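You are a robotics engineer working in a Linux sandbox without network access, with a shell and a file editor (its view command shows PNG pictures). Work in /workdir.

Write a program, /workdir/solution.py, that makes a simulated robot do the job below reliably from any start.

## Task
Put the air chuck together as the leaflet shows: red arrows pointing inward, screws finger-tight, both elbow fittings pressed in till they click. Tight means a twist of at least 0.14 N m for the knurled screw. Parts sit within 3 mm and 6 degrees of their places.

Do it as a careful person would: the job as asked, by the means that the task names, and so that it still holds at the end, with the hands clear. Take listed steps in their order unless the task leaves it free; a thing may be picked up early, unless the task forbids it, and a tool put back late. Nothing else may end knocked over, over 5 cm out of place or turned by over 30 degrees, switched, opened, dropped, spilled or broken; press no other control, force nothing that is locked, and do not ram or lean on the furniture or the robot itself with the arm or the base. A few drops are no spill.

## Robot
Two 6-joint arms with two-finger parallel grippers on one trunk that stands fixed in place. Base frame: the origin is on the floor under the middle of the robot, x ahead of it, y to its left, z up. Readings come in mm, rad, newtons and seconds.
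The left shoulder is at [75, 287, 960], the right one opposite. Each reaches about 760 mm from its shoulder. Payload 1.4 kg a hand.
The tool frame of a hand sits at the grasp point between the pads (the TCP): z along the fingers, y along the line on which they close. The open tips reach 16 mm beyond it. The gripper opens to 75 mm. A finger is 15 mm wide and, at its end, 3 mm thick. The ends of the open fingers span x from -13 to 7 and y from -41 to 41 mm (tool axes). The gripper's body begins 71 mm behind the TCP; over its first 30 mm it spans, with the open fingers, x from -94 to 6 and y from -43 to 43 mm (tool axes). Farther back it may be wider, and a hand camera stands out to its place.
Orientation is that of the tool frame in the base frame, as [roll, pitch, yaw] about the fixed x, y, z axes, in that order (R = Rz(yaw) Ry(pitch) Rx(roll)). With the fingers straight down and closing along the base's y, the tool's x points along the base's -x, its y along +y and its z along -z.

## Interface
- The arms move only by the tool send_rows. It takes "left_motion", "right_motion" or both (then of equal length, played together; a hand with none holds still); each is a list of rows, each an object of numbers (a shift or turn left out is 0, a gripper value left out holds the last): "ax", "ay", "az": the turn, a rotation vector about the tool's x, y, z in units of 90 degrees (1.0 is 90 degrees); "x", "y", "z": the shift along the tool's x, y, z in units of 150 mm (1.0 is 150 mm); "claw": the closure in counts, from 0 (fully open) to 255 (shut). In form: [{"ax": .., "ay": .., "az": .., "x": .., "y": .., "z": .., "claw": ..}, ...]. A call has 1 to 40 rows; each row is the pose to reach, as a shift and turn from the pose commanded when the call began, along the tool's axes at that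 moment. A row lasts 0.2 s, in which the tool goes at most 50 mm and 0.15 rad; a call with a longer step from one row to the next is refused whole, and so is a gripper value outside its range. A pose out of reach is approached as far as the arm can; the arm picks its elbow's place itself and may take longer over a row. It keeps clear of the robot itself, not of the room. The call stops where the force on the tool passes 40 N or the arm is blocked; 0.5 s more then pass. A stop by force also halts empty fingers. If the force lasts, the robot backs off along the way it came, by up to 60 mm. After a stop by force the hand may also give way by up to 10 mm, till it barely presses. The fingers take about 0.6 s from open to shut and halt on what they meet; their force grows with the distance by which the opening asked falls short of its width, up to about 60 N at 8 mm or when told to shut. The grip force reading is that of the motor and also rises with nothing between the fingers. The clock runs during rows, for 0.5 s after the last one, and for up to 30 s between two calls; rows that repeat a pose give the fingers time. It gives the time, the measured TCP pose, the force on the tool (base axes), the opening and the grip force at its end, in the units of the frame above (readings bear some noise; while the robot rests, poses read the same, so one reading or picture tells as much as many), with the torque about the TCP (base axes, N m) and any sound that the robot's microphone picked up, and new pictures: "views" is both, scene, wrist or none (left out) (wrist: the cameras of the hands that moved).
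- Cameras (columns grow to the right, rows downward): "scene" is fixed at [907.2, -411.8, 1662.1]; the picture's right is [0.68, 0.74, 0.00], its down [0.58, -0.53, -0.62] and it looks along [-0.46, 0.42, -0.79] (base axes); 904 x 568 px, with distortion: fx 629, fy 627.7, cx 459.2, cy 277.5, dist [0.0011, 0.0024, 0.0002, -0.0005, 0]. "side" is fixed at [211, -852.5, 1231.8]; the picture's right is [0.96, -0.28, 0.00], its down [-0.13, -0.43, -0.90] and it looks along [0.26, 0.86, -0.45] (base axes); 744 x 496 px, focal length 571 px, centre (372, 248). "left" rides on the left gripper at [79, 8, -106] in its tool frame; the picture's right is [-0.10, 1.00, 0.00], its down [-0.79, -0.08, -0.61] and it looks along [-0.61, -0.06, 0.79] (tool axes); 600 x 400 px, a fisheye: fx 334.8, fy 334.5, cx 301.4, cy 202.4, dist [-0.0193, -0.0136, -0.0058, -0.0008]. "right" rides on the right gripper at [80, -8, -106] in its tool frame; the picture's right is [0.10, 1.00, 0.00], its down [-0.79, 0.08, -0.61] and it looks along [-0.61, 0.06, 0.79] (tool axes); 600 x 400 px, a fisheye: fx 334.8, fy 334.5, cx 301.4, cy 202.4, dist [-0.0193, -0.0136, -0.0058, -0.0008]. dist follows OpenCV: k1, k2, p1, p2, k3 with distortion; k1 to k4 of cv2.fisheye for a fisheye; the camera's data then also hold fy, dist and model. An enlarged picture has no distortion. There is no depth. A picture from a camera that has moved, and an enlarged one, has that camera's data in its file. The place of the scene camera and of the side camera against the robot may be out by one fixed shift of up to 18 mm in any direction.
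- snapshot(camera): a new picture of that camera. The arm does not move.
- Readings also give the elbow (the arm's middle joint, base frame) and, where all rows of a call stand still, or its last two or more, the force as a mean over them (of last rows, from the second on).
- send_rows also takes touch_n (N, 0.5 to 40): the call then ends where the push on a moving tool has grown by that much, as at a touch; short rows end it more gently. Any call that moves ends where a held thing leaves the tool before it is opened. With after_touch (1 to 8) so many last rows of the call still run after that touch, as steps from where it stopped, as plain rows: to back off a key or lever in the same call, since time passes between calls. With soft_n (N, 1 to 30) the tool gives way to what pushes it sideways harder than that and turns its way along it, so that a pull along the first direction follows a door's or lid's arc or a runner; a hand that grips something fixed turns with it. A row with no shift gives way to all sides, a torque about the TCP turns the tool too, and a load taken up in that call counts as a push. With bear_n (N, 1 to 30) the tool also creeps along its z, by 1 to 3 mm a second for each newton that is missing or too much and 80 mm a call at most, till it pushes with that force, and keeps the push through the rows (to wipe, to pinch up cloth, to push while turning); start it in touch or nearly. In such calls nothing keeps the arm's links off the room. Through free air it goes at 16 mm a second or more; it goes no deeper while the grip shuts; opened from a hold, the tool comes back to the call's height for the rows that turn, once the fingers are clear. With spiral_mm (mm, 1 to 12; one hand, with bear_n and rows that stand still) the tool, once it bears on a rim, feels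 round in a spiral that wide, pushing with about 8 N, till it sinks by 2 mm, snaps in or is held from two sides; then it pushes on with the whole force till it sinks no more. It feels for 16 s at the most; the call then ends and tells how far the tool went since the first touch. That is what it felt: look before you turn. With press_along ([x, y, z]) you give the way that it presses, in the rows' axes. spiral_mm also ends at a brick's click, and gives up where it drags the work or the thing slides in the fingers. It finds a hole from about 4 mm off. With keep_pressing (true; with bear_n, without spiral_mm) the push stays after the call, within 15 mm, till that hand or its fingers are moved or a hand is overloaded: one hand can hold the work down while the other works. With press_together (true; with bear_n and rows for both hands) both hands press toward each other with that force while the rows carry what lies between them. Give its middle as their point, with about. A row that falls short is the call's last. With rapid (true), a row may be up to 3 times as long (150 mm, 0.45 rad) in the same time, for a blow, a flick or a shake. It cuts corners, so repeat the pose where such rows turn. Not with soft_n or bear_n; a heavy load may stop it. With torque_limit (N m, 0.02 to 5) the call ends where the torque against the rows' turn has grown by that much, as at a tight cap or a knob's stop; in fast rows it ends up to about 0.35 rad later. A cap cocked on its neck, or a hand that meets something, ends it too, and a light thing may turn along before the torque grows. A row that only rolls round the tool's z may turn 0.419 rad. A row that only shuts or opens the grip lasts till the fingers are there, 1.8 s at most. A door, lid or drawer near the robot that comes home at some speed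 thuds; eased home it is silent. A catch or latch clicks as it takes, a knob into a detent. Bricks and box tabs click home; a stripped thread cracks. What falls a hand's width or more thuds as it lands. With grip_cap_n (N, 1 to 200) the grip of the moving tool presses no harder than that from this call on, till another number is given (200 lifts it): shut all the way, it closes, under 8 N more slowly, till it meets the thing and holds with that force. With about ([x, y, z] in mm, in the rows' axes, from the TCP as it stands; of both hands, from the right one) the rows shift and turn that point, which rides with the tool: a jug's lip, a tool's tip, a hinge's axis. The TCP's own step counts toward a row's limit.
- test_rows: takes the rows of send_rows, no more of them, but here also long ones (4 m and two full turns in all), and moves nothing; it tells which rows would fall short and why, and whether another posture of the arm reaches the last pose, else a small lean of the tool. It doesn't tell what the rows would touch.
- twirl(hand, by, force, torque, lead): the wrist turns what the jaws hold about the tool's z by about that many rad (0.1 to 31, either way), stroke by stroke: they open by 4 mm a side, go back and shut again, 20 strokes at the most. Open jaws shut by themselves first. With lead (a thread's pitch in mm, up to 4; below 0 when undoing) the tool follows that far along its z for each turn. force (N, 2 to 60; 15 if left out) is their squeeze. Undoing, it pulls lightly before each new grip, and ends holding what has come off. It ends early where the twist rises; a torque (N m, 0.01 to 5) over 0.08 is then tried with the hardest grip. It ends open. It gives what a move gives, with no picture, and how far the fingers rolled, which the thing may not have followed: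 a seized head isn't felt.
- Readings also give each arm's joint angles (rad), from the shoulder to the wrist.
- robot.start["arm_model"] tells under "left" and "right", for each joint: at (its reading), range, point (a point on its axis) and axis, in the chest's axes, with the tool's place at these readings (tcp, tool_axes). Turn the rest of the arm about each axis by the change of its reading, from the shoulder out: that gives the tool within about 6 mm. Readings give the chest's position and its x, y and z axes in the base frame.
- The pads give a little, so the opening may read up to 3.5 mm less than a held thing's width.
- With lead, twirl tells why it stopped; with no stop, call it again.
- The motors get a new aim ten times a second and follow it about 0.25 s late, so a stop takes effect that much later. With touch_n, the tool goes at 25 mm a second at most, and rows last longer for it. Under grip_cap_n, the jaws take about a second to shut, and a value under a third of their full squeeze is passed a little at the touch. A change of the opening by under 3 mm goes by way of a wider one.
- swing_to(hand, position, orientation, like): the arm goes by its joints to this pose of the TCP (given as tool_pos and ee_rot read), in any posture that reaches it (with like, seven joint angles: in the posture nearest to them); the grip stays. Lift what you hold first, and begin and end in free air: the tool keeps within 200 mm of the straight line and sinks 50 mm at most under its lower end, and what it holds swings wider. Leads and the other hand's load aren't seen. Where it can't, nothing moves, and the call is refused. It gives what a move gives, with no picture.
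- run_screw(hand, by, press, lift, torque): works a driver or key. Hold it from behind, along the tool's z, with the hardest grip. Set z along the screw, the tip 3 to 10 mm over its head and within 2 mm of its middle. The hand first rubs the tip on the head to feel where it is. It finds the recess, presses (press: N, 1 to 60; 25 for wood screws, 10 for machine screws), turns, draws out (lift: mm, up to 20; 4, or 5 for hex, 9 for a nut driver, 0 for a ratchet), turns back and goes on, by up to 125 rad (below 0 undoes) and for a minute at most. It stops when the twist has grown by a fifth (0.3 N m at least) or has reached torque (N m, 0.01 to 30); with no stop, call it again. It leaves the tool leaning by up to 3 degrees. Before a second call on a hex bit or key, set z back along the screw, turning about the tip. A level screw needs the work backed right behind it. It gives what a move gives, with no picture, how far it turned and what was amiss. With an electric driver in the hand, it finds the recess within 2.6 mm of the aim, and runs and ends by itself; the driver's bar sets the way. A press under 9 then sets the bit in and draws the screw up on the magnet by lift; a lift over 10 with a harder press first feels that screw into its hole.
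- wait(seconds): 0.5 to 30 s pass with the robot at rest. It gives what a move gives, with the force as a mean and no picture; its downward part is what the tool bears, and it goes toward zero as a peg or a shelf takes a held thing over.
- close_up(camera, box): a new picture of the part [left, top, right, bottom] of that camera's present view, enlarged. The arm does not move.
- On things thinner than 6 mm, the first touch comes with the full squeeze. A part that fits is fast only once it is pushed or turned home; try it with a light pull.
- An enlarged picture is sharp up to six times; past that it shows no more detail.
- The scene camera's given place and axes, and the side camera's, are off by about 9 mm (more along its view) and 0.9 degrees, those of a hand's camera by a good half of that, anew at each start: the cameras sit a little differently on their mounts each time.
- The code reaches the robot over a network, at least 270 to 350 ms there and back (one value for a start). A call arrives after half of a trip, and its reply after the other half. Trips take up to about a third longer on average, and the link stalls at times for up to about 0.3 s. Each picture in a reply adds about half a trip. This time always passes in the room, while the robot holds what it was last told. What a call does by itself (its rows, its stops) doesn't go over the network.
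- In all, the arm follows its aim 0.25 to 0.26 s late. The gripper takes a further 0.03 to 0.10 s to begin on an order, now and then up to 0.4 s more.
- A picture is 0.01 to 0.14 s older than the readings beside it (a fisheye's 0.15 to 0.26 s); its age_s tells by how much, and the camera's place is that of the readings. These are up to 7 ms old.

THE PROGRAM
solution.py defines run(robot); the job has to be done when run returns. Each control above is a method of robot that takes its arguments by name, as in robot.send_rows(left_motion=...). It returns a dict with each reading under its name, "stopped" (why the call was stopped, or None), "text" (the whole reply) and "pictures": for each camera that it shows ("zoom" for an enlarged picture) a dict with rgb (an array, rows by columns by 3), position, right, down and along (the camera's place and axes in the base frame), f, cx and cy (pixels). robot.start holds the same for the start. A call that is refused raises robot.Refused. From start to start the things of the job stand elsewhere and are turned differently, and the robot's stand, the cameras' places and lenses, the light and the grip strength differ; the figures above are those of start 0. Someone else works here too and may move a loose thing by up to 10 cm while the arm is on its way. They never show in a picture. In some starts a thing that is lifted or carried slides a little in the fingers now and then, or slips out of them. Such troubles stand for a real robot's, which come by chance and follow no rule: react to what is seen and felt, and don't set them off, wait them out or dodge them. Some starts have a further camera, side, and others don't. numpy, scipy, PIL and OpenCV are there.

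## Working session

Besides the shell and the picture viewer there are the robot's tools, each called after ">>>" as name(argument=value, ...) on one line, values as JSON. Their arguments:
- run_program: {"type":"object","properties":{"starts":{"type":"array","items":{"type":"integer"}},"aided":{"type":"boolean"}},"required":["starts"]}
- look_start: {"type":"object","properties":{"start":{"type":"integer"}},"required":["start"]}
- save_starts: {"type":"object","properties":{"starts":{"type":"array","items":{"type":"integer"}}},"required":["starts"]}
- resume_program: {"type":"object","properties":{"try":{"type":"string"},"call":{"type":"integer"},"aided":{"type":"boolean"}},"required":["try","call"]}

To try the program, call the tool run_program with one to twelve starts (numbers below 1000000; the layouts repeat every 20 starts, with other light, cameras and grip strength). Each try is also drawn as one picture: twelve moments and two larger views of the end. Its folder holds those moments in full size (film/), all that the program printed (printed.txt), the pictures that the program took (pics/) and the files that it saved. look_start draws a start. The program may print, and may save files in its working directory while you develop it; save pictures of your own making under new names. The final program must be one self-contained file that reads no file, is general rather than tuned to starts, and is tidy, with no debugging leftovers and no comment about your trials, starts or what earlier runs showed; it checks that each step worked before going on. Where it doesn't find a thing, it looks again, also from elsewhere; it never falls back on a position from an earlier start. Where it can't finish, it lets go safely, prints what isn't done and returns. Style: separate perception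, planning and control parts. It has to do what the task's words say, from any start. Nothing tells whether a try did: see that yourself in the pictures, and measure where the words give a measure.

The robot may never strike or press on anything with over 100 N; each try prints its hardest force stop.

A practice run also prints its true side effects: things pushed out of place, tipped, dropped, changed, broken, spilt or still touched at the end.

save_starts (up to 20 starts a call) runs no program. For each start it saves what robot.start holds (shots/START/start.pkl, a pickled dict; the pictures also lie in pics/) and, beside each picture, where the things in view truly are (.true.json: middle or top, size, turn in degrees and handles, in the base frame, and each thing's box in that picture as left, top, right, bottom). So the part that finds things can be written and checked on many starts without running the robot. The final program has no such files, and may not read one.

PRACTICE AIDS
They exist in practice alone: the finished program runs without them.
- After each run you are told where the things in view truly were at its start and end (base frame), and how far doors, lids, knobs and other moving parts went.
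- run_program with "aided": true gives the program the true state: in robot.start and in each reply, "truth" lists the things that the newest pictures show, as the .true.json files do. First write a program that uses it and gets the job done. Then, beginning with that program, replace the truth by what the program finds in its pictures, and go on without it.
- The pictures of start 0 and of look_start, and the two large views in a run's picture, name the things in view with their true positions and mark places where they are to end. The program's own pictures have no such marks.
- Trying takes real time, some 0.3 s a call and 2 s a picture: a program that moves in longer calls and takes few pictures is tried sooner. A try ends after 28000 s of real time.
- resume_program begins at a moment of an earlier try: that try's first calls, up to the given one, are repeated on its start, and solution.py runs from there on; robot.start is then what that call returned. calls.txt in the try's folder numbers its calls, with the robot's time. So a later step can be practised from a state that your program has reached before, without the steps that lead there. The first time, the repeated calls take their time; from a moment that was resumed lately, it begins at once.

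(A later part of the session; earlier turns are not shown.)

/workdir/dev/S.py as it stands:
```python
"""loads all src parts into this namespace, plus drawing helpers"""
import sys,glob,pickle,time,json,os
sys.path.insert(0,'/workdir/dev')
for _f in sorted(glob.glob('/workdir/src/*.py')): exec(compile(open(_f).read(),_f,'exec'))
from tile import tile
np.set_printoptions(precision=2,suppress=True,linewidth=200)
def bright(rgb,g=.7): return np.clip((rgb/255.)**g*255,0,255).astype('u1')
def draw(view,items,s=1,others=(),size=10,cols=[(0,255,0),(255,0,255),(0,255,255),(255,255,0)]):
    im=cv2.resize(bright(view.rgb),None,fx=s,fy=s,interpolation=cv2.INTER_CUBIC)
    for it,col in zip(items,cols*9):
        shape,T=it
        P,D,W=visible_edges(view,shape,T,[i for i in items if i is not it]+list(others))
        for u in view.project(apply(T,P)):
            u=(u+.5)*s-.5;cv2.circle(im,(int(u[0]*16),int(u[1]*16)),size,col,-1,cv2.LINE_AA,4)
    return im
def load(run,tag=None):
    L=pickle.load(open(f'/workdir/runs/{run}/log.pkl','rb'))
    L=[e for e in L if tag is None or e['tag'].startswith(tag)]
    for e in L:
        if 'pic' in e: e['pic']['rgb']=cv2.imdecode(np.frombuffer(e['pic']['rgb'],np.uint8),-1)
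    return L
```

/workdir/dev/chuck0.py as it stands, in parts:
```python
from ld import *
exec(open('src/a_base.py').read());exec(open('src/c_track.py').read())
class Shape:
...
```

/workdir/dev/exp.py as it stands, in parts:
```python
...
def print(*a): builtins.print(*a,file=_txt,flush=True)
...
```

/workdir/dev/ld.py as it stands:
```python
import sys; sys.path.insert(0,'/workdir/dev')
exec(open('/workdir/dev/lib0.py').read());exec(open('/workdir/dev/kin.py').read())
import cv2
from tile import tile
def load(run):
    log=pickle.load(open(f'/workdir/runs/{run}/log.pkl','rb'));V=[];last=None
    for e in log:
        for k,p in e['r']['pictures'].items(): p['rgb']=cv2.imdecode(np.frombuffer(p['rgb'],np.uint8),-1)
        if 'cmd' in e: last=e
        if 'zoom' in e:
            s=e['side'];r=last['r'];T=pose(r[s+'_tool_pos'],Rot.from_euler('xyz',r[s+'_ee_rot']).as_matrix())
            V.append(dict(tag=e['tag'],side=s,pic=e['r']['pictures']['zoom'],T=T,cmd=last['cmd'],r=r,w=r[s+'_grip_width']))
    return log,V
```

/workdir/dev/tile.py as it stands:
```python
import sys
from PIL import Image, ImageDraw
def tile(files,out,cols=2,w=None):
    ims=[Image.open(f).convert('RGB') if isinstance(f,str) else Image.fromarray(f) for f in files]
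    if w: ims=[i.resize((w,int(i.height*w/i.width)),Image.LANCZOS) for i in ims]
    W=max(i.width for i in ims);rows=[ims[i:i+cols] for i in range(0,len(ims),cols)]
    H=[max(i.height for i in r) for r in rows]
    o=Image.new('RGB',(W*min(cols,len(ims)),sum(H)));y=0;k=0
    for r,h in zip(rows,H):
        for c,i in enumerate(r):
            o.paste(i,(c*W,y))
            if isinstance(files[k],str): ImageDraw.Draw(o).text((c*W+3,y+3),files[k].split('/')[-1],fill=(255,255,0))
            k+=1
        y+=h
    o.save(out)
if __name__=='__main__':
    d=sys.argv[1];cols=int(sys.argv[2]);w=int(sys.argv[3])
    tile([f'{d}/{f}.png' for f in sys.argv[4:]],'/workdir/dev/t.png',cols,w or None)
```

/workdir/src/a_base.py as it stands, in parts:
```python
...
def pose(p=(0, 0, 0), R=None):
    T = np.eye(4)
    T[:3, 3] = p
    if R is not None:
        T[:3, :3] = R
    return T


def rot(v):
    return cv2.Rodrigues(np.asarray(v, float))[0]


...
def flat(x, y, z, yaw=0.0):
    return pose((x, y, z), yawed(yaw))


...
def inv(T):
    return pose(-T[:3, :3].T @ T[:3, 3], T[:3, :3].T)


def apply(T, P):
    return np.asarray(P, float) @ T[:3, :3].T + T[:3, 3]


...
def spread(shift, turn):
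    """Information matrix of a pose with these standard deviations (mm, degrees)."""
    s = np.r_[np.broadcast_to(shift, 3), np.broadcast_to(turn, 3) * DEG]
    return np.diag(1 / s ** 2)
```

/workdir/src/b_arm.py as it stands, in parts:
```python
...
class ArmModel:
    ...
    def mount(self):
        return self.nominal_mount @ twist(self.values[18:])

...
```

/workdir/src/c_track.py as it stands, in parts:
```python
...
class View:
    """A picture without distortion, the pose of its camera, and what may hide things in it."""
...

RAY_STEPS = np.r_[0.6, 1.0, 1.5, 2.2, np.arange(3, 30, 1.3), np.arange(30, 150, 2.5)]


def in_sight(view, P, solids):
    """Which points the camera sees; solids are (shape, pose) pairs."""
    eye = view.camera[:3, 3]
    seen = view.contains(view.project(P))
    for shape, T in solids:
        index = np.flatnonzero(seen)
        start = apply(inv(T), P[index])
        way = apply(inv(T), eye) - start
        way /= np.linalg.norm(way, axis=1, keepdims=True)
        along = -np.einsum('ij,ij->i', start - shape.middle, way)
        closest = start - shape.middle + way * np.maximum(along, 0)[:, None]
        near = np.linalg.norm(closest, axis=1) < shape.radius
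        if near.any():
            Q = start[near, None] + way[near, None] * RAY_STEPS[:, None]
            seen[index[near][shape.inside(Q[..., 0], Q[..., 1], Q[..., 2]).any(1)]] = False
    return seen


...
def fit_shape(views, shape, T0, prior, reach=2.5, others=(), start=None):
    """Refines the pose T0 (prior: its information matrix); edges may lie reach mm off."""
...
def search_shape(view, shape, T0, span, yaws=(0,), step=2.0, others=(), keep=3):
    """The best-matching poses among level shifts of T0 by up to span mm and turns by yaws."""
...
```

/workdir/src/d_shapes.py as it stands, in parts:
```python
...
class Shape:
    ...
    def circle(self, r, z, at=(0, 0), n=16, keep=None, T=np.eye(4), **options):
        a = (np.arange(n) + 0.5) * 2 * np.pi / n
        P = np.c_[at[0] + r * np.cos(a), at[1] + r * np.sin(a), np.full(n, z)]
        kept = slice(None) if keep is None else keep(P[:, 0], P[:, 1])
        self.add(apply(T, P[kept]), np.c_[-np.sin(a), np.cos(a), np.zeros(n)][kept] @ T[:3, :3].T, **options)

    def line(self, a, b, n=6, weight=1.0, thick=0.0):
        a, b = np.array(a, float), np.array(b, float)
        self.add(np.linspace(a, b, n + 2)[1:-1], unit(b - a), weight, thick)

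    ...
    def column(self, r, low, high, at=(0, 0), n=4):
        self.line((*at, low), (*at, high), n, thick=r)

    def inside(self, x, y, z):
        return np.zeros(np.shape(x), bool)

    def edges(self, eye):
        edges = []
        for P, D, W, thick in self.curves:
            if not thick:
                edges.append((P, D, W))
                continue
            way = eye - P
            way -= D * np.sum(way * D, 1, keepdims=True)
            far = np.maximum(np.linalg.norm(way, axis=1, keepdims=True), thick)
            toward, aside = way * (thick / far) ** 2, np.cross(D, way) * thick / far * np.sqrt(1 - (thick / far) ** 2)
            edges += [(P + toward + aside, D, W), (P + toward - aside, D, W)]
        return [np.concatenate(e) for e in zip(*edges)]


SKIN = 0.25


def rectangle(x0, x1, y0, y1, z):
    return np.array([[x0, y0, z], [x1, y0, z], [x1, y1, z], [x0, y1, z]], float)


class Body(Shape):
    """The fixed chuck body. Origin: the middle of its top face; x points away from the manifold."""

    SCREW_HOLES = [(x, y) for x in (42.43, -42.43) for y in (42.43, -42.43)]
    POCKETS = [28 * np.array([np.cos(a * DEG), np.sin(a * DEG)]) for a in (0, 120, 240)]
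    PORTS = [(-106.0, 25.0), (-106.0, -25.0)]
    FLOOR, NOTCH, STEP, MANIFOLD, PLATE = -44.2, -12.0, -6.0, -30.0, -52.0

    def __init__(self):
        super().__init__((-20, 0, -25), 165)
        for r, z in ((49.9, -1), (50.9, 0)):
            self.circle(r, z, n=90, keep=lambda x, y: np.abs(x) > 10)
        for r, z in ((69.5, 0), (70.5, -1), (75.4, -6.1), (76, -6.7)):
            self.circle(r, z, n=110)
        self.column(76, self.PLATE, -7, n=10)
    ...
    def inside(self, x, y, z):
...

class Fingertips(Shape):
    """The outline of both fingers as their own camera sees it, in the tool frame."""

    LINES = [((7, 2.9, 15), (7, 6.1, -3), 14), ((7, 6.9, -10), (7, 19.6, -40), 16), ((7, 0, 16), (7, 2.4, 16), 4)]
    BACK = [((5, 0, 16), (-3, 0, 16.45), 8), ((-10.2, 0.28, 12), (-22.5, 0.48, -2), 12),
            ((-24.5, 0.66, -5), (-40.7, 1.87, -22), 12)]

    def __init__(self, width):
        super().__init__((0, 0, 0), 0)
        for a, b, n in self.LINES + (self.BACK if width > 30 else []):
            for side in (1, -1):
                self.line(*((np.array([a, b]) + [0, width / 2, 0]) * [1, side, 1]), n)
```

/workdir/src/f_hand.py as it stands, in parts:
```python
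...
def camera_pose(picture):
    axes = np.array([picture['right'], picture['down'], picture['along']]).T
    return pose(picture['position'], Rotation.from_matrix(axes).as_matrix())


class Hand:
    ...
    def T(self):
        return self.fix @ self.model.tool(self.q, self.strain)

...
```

View /workdir/dev/t.png

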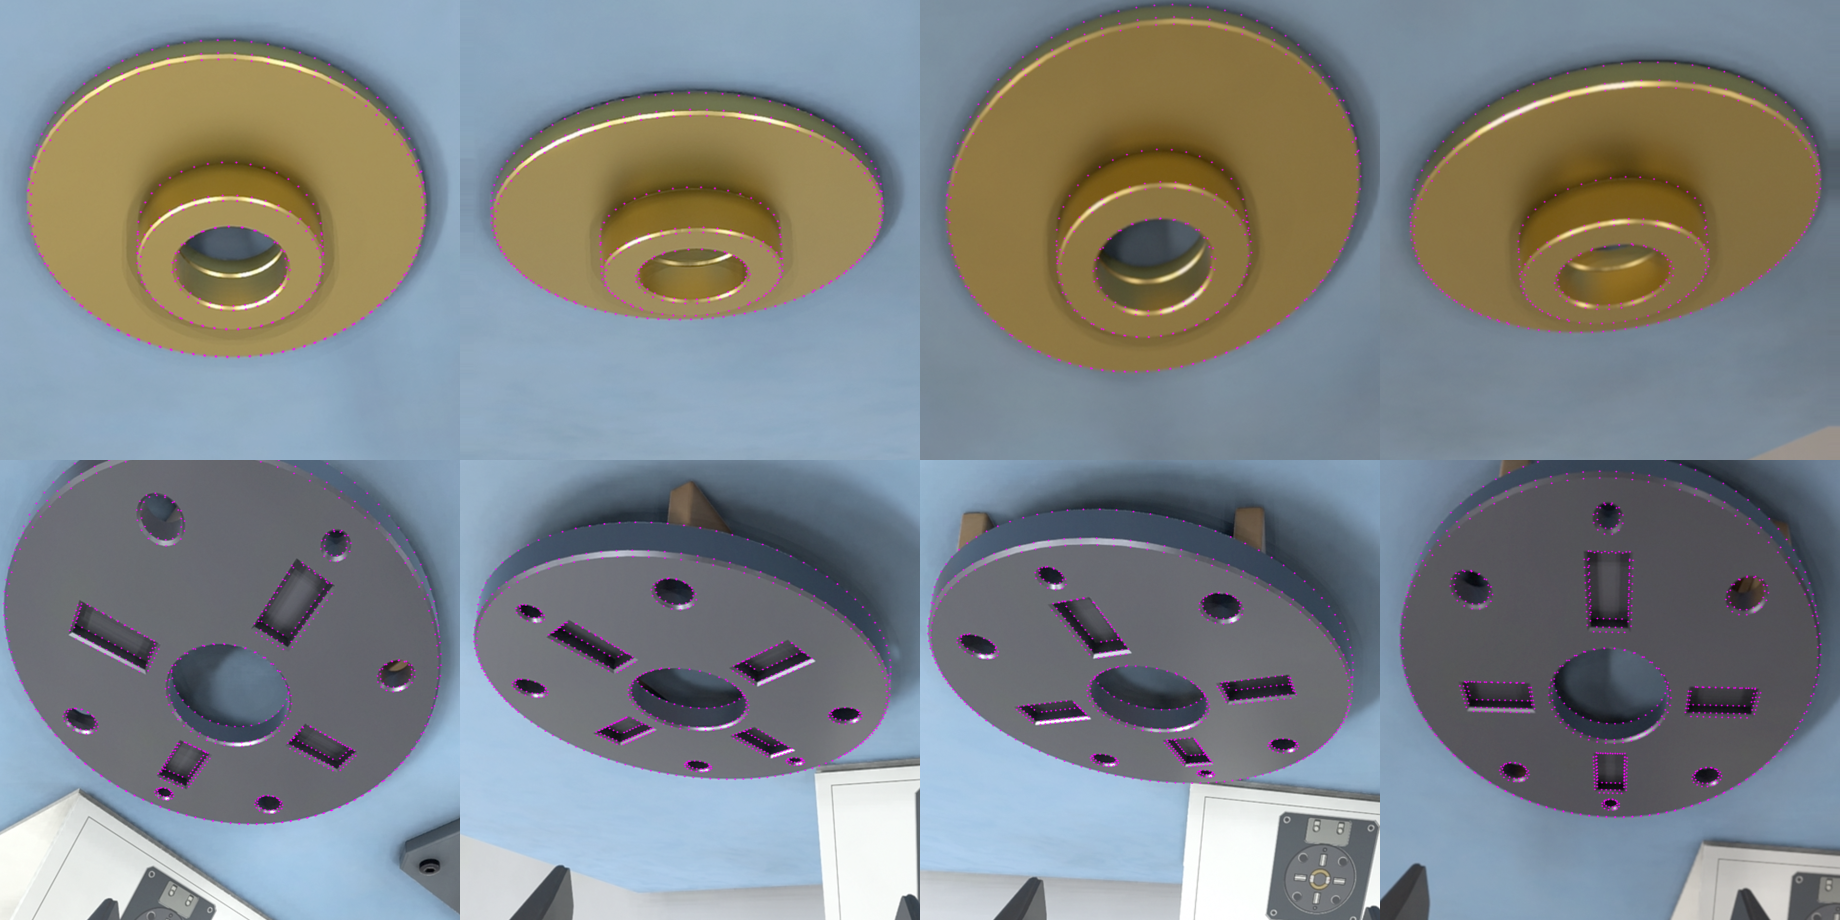

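```bash
cd /workdir
python - <<'E'
s=open('src/d_shapes.py').read()
a=s.index('    def inside(self, x, y, z):\n        return np.zeros');b=s.index('    def edges(self, eye):')
s=s[:a]+'''    def distance(self, x, y, z):
        """About how far points lie outside of the solid."""
        return np.full(np.shape(x), 99.0)

'''+s[b:]
s=s.replace('''SKIN = 0.25


''','''def brick(side, z, low, high, chamfer=0.0):
    """Distance from an upright prism; side is the distance from its wall."""
    end = np.maximum(z - high, low - z)
    return np.maximum(np.maximum(side, end), (side + end + chamfer) * 0.707)


def well(side, z, top, chamfer, bottom=-999.0):
    """Depth inside an upright hole with a chamfered mouth."""
    return np.minimum(np.maximum(-side, (z - top + chamfer - side) * 0.707), z - bottom)


def oblong(x, y, half_x, half_y):
    a, b = np.abs(x) - half_x, np.abs(y) - half_y
    return np.maximum(np.maximum(a, b), (a + b) * 0.707)


''')
a=s.index('    def inside(self, x, y, z):\n        r, ax, ay');b=s.index('class Fingertips')
s=s[:a]+'''    def distance(self, x, y, z):
        r, ax, ay = np.hypot(x, y), np.abs(x), np.abs(y)
        d = np.minimum(brick(r - 70.5, z, -70, 0, 1), brick(r - 76, z, -70, -6.1, 0.6))
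        d = np.maximum(d, well(r - 49.9, z, 0, 1, self.FLOOR))
        d = np.maximum(d, well(np.maximum(ax - 8.25, ay - 68), z, 0, 0, self.NOTCH))
        d = np.maximum(d, well(np.hypot(ax - 42.43, ay - 42.43) - 5, z, 0, 0.8, -12))
        pocket = np.minimum(np.hypot(x - 28, y), np.hypot(x + 14, ay - 24.25)) - 8.25
        d = np.maximum(d, np.minimum(well(pocket, z, self.FLOOR, 1, -49), self.FLOOR + 1 - z))
        manifold = np.maximum(brick(oblong(x + 103.2, y, 26, 44.2), z, -70, self.MANIFOLD),
                              well(np.hypot(x + 106, ay - 25) - 4.25, z, self.MANIFOLD, 0.75, -45))
        plate = np.maximum(brick(oblong(x + 18, y, 116, 103), z, -70, self.PLATE), 60 - r)
        return np.minimum.reduce([d, manifold, plate, brick(np.hypot(ax - 64, y) - 3, z, -5, 8, 1.2)])


class Spring(Shape):
    """Origin: the middle of its foot. Only its outline is used, in the green cue."""

    cue = staticmethod(greenness)

    def __init__(self):
        super().__init__((0, 0, 10), 13)
        self.column(7.55, 2, 18, n=14)
        for z in (1.8, 18.2):
            self.circle(6.45, z, n=32, thick=1.2)

    def edges(self, eye):
        P, D, W = super().edges(eye)
        outline = (D[:, 2] > 0.5) | ((np.hypot(P[:, 0], P[:, 1]) > 6.45) & (np.abs(P[:, 2] - 10) > 8.2))
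        return P[outline], D[outline], W[outline]

    def distance(self, x, y, z):
        return brick(np.hypot(x, y) - 7.6, z, 0.6, 19.4, 1)


class Piston(Shape):
    """Origin: the middle of its underside."""

    def __init__(self):
        super().__init__((0, 0, 8), 51)
        for r, z, n in ((49.5, 1.4, 90), (49.5, 5.2, 90), (48.7, 6, 90), (23, 6, 44), (23, 16.2, 44), (22.2, 17, 44),
                        (14.7, 17, 28), (13.9, 16.2, 28)):
            self.circle(r, z, n=n)
        self.column(23, 6, 16)

    def distance(self, x, y, z):
        r = np.hypot(x, y)
        return np.maximum(np.minimum(brick(r - 49.5, z, 0.5, 6, 0.8), brick(r - 23, z, 0.5, 17, 0.8)),
                          well(r - 13.9, z, 17, 0.8))


class Slide(Shape):
    """Origin: the middle of its underside; the arrow points along -x."""

    def __init__(self):
        super().__init__((0, 0, 6), 28)
        self.outline(rectangle(-26, 26, -8, 8, 12))
        self.outline(rectangle(-21, 26, -8, 8, 0))
        self.outline([(-21.7, 0, 12.5), (-2.1, 4.9, 12.5), (-2.1, -4.9, 12.5)], 1.2)
        self.line((-26, -8, 4.2), (-26, 8, 4.2), 7)
        for y in (8, -8):
            self.line((26, y, 0), (26, y, 12), 5)
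            self.line((-26, y, 4.2), (-26, y, 12), 4)
            self.line((-21, y, 0), (-26, y, 4.2), 3)

    def distance(self, x, y, z):
        return np.maximum(brick(oblong(x, y, 26, 8), z, 0, 12), (-21 - x) * 0.643 - z * 0.766)


class Ring(Shape):
    """Origin: the middle of its underside."""

    cue = staticmethod(redness)

    def __init__(self):
        super().__init__((0, 0, 3), 77)
        for r in (76.5, 71.7):
            for z in (0, 6):
                self.circle(r, z, n=120)

    def edges(self, eye):
        P, D, W = super().edges(eye)
        way, out = eye - P, P[:, :2] * np.sign(np.hypot(P[:, 0], P[:, 1]) - 74)[:, None]
        outline = np.sum(way[:, :2] * out, 1) * way[:, 2] * (P[:, 2] - 3) < 0
        return P[outline], D[outline], W[outline]

    def distance(self, x, y, z):
        return brick(np.abs(np.hypot(x, y) - 74.1) - 2.4, z, 0, 6)


class Cover(Shape):
    """Origin: the middle of its underside; the dowel holes lie on x."""

    def __init__(self):
        super().__init__((0, 0, 5), 76)
        for r, z, n in ((75, 0.8, 110), (75, 9, 110), (74, 10, 110), (22.8, 10, 40), (22, 9.2, 40), (22, 0.6, 40)):
            self.circle(r, z, n=n)
        for wider, z in ((0.8, 10), (0, 9.2)):
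            for at in Body.SCREW_HOLES:
                self.circle(5.5 + wider, z, at)
            for x in (64, -64):
                self.circle(3.25 + wider, z, (x, 0), 12)
        for yaw in (0, 90, 180, 270):
            for e, z in ((0.8, 10), (0, 9.2), (0, 5)):
                self.outline(apply(flat(0, 0, 0, yaw), rectangle(29.75 - e, 54.25 + e, -6.25 - e, 6.25 + e, z)), 2.5)

    def distance(self, x, y, z):
        r, ax, ay = np.hypot(x, y), np.abs(x), np.abs(y)
        holes = np.minimum.reduce([r - 22, np.hypot(ax - 42.43, ay - 42.43) - 5.5, np.hypot(ax - 64, y) - 3.25])
        pockets = np.maximum(np.abs(np.maximum(ax, ay) - 42) - 12.25, np.minimum(ax, ay) - 6.25)
        return np.maximum.reduce([brick(r - 75, z, 0, 10, 1), well(holes, z, 10, 0.8), well(pockets, z, 10, 0.8, 5)])


class Screw(Shape):
    """Origin: the middle of its tip."""

    SHANK, TOP = 17.0, 30.0

    def __init__(self):
        super().__init__((0, 0, 20), 21)
        self.circle(9.7, self.TOP, n=40)
        self.circle(9.7, self.SHANK + 0.3, n=40)
        self.column(9.75, self.SHANK + 1, self.TOP - 1, n=10)
        self.column(4.8, 1, self.SHANK, n=12)
        self.circle(4.3, 0.3, n=16, weight=0.3)

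    def distance(self, x, y, z):
        r = np.hypot(x, y)
        return np.minimum(brick(r - 9.7, z, self.SHANK + 0.3, self.TOP), brick(r - 4.7, z, 0.3, 20, 0.6))


class Block(Shape):
    """Origin: the middle of its underside; the ridge runs along x."""

    def __init__(self):
        super().__init__((0, 0, 11.5), 18)
        self.outline(rectangle(-11.9, 11.9, -6, 6, 0.2), 1.5)
        self.outline(rectangle(-11.9, 11.9, -3.1, 3.1, 22.9), 1.5)
        for y in (1, -1):
            self.line((-11.9, 6 * y, 18.8), (11.9, 6 * y, 18.8), 14)
            for x in (11.9, -11.9):
                self.line((x, 6 * y, 1), (x, 6 * y, 18.8), 10)
                self.line((x, 6 * y, 18.8), (x, 3.1 * y, 22.9), 3)

    def distance(self, x, y, z):
        return np.maximum(brick(oblong(x, y, 11.9, 6), z, 0.2, 22.9), (np.abs(y) - 6) * 0.816 + (z - 18.8) * 0.577)


class Elbow(Shape):
    """Origin: the middle of the shoulder over its stem; the blue collar points along -x."""

    STEM = 11.0

    def __init__(self):
        super().__init__((-3, 0, 10), 23)
        for r, z in ((7, 0.3), (7, 22), (5, 24)):
            self.circle(r, z, n=24)
        self.column(7, 1, 22, n=14)
        self.column(4, 1 - self.STEM, 0, n=8)
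        self.line((-7, 0, 16), (-16, 0, 16), 7, thick=6)
        for r, out in ((5.9, 15.7), (5.2, 16.2), (5.1, 18.5), (3.3, 18.5)):
            self.circle(r, out, n=18, T=pose((0, 0, 16), rot([0, -np.pi / 2, 0])))

    def distance(self, x, y, z):
        r, around = np.hypot(x, y), np.hypot(y, z - 16)
        return np.minimum.reduce([brick(r - 7, z - 24, -40, 0, 2).clip(0.3 - z), brick(r - 4, z, -self.STEM, 5),
                                  brick(around - 6, -x, 0, 15.9), brick(around - 5.1, -x, 0, 18.5)])


class Group(Shape):
    """Several shapes, each with its pose, as one."""

    def __init__(self, members):
        super().__init__(members[0][0].middle, members[0][0].radius)
        self.members = members

    def edges(self, eye):
        parts = [(T, *shape.edges(apply(inv(T), eye))) for shape, T in self.members]
        return [np.concatenate(e) for e in zip(*[(apply(T, P), D @ T[:3, :3].T, W) for T, P, D, W in parts])]

    def distance(self, x, y, z):
        P = np.stack([x, y, z], -1)
        return np.min([shape.distance(*np.moveaxis(apply(inv(T), P), -1, 0)) for shape, T in self.members], axis=0)


class Gripper(Shape):
    """A gripper at some opening, in its tool frame: a solid a little too big, and points on its hull."""

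    def __init__(self, width):
        super().__init__((-20, 0, -50), 135)
        self.width = width

    @staticmethod
    def back_edge(z):
        return np.interp(-z, [-16, 22, 36, 44], [-5, -41, -65, -94])

    @staticmethod
    def thickness(z):
        return np.interp(-z, [-16, 10, 57], [3.0, 8.5, 27])

    def distance(self, x, y, z):
        out = np.abs(y) - self.width / 2
        finger = np.maximum.reduce([z - 16, -110 - z, x - 7, (self.back_edge(z) - x) * 0.7, -out, out - self.thickness(z)])
        return np.minimum(finger, brick(oblong(x + 44, y, 50, 50), z, -170, -68)) - 1.5

    def hull(self, mount):
        P = []
        for z in np.r_[np.arange(16, -30, -2.5), np.arange(-30, -72, -7)]:
            for x in np.linspace(7, self.back_edge(z), 6):
                for out in (self.width / 2, self.width / 2 + self.thickness(z)):
                    P += [(x, out, z), (x, -out, z)]
        body = np.mgrid[-94:7:20, -46:47:23, -131:-70:30].reshape(3, -1).T
        camera = apply(mount, np.mgrid[-18:19:9, -16:17:16, -24:4:13].reshape(3, -1).T)
        stalk = np.linspace([10, 0, -120], mount[:3, 3] - 12 * mount[:3, 2], 8)
        return np.vstack([P, body, camera, stalk])


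'''+s[b:]
s=s.replace("FLOOR, NOTCH, STEP, MANIFOLD, PLATE = -44.2, -12.0, -6.0, -30.0, -52.0","FLOOR, NOTCH, STEP, MANIFOLD, PLATE, BENCH = -44.2, -12.0, -6.0, -30.0, -52.0, -64.0")
open('src/d_shapes.py','w').write(s)
s=open('src/c_track.py').read()
s=s.replace('''            Q = start[near, None] + way[near, None] * RAY_STEPS[:, None]
            seen[index[near][shape.inside(Q[..., 0], Q[..., 1], Q[..., 2]).any(1)]] = False
    return seen''','''            seen[index[near][blocked(shape, start[near], way[near])]] = False
    return seen''')
s=s.replace('''RAY_STEPS = np.r_[0.6, 1.0, 1.5, 2.2, np.arange(3, 30, 1.3), np.arange(30, 150, 2.5)]


''','''def blocked(shape, start, way):
    """Which rays run into the shape's solid."""
    hit, live, gone = np.zeros(len(start), bool), np.arange(len(start)), np.full(len(start), 0.6)
    for _ in range(14):
        ahead = gone[live, None] + np.array([0, 0.4, 0.9, 1.5]) * (1 + gone[live, None] / 15)
        d = shape.distance(*np.moveaxis(start[live, None] + way[live, None] * ahead[..., None], -1, 0))
        hit[live] = d.min(1) < -0.25
        gone[live] = ahead[:, -1] + np.maximum(d[:, -1], 0.6 + gone[live] / 20)
        live = live[~hit[live] & (gone[live] < 170)]
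        if not len(live):
            break
    return hit


''')
open('src/c_track.py','w').write(s)
E
cat > dev/v7.py <<'E'
from S import *
ims=[];L=load('011_start6');Z=dict(spring=754,slide=754,block=755,screw=743,elbow=755,piston=736,cover=750)
import ld
for name,S in dict(spring=Spring(),slide=Slide(),block=Block(),screw=Screw(),elbow=Elbow(),piston=Piston(),cover=Cover(),body=Body()).items():
    sh=[];t=time.time()
    for k,e in enumerate([e for e in L if e['tag']==name][:5]):
        v=View(e['pic'],e['cam'],[(Gripper(e['w']),e['T'])]);big=S.radius>40
        if name=='body': T0=e['cam']@inv(e['Z'])
        else: T0=flat(*e['c'][:2],Z[name])
        yaws=range(-24,25,3) if name in('slide','block','elbow','cover') else (0,)
        f=max([fit_shape(v,S,T,spread([8,8,3],[.4,.4,6]),3 if big else 2) for T in search_shape(v,S,T0,20,yaws,2 if big else 1,keep=3)],key=lambda f:f.share);sh.append(round(f.share,2))
        if k==4 or (name=='piston' and k==1): im=draw(v,[(S,f.T)],1,size=16,cols=[(255,0,255)])
    ims.append(im);print(name,sh,round(time.time()-t,1))
log,V=ld.load('005_start0');S=Ring()
for e in V[5:7]:
    v=View(e['pic'],camera_pose(e['pic']));f=max([fit_shape(v,S,T,spread(10,4),6) for T in search_shape(v,S,flat(642,214,754),30,(0,),2)],key=lambda f:f.share);print(f.share,f.T[:3,3]);ims.append(draw(v,[(S,f.T)],1,size=16,cols=[(0,255,0)]))
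tile(ims,'/workdir/dev/t.png',5,380)
E
cd dev; python v7.py
```

```text
spring [0.79, 0.96, 0.81, 1.0, 0.69] 3.6
slide [0.7, 0.88, 0.79, 0.79, 0.9] 8.5
block [0.97, 0.86, 0.99, 0.97, 0.94] 9.5
screw [0.75, 0.85, 0.74, 0.88, 0.78] 4.6
elbow [0.75, 0.8, 0.78, 0.75, 0.79] 10.6
piston [0.8, 0.78, 0.79, 0.8] 3.8
cover [0.88, 0.91, 0.92, 0.94, 0.9] 9.2
body [0.82, 0.8, 0.84, 0.8, 0.85] 5.8
0.5507292116123191 [658.22 202.44 766.26]
0.9083964658424358 [655.39 207.66 769.83]
```

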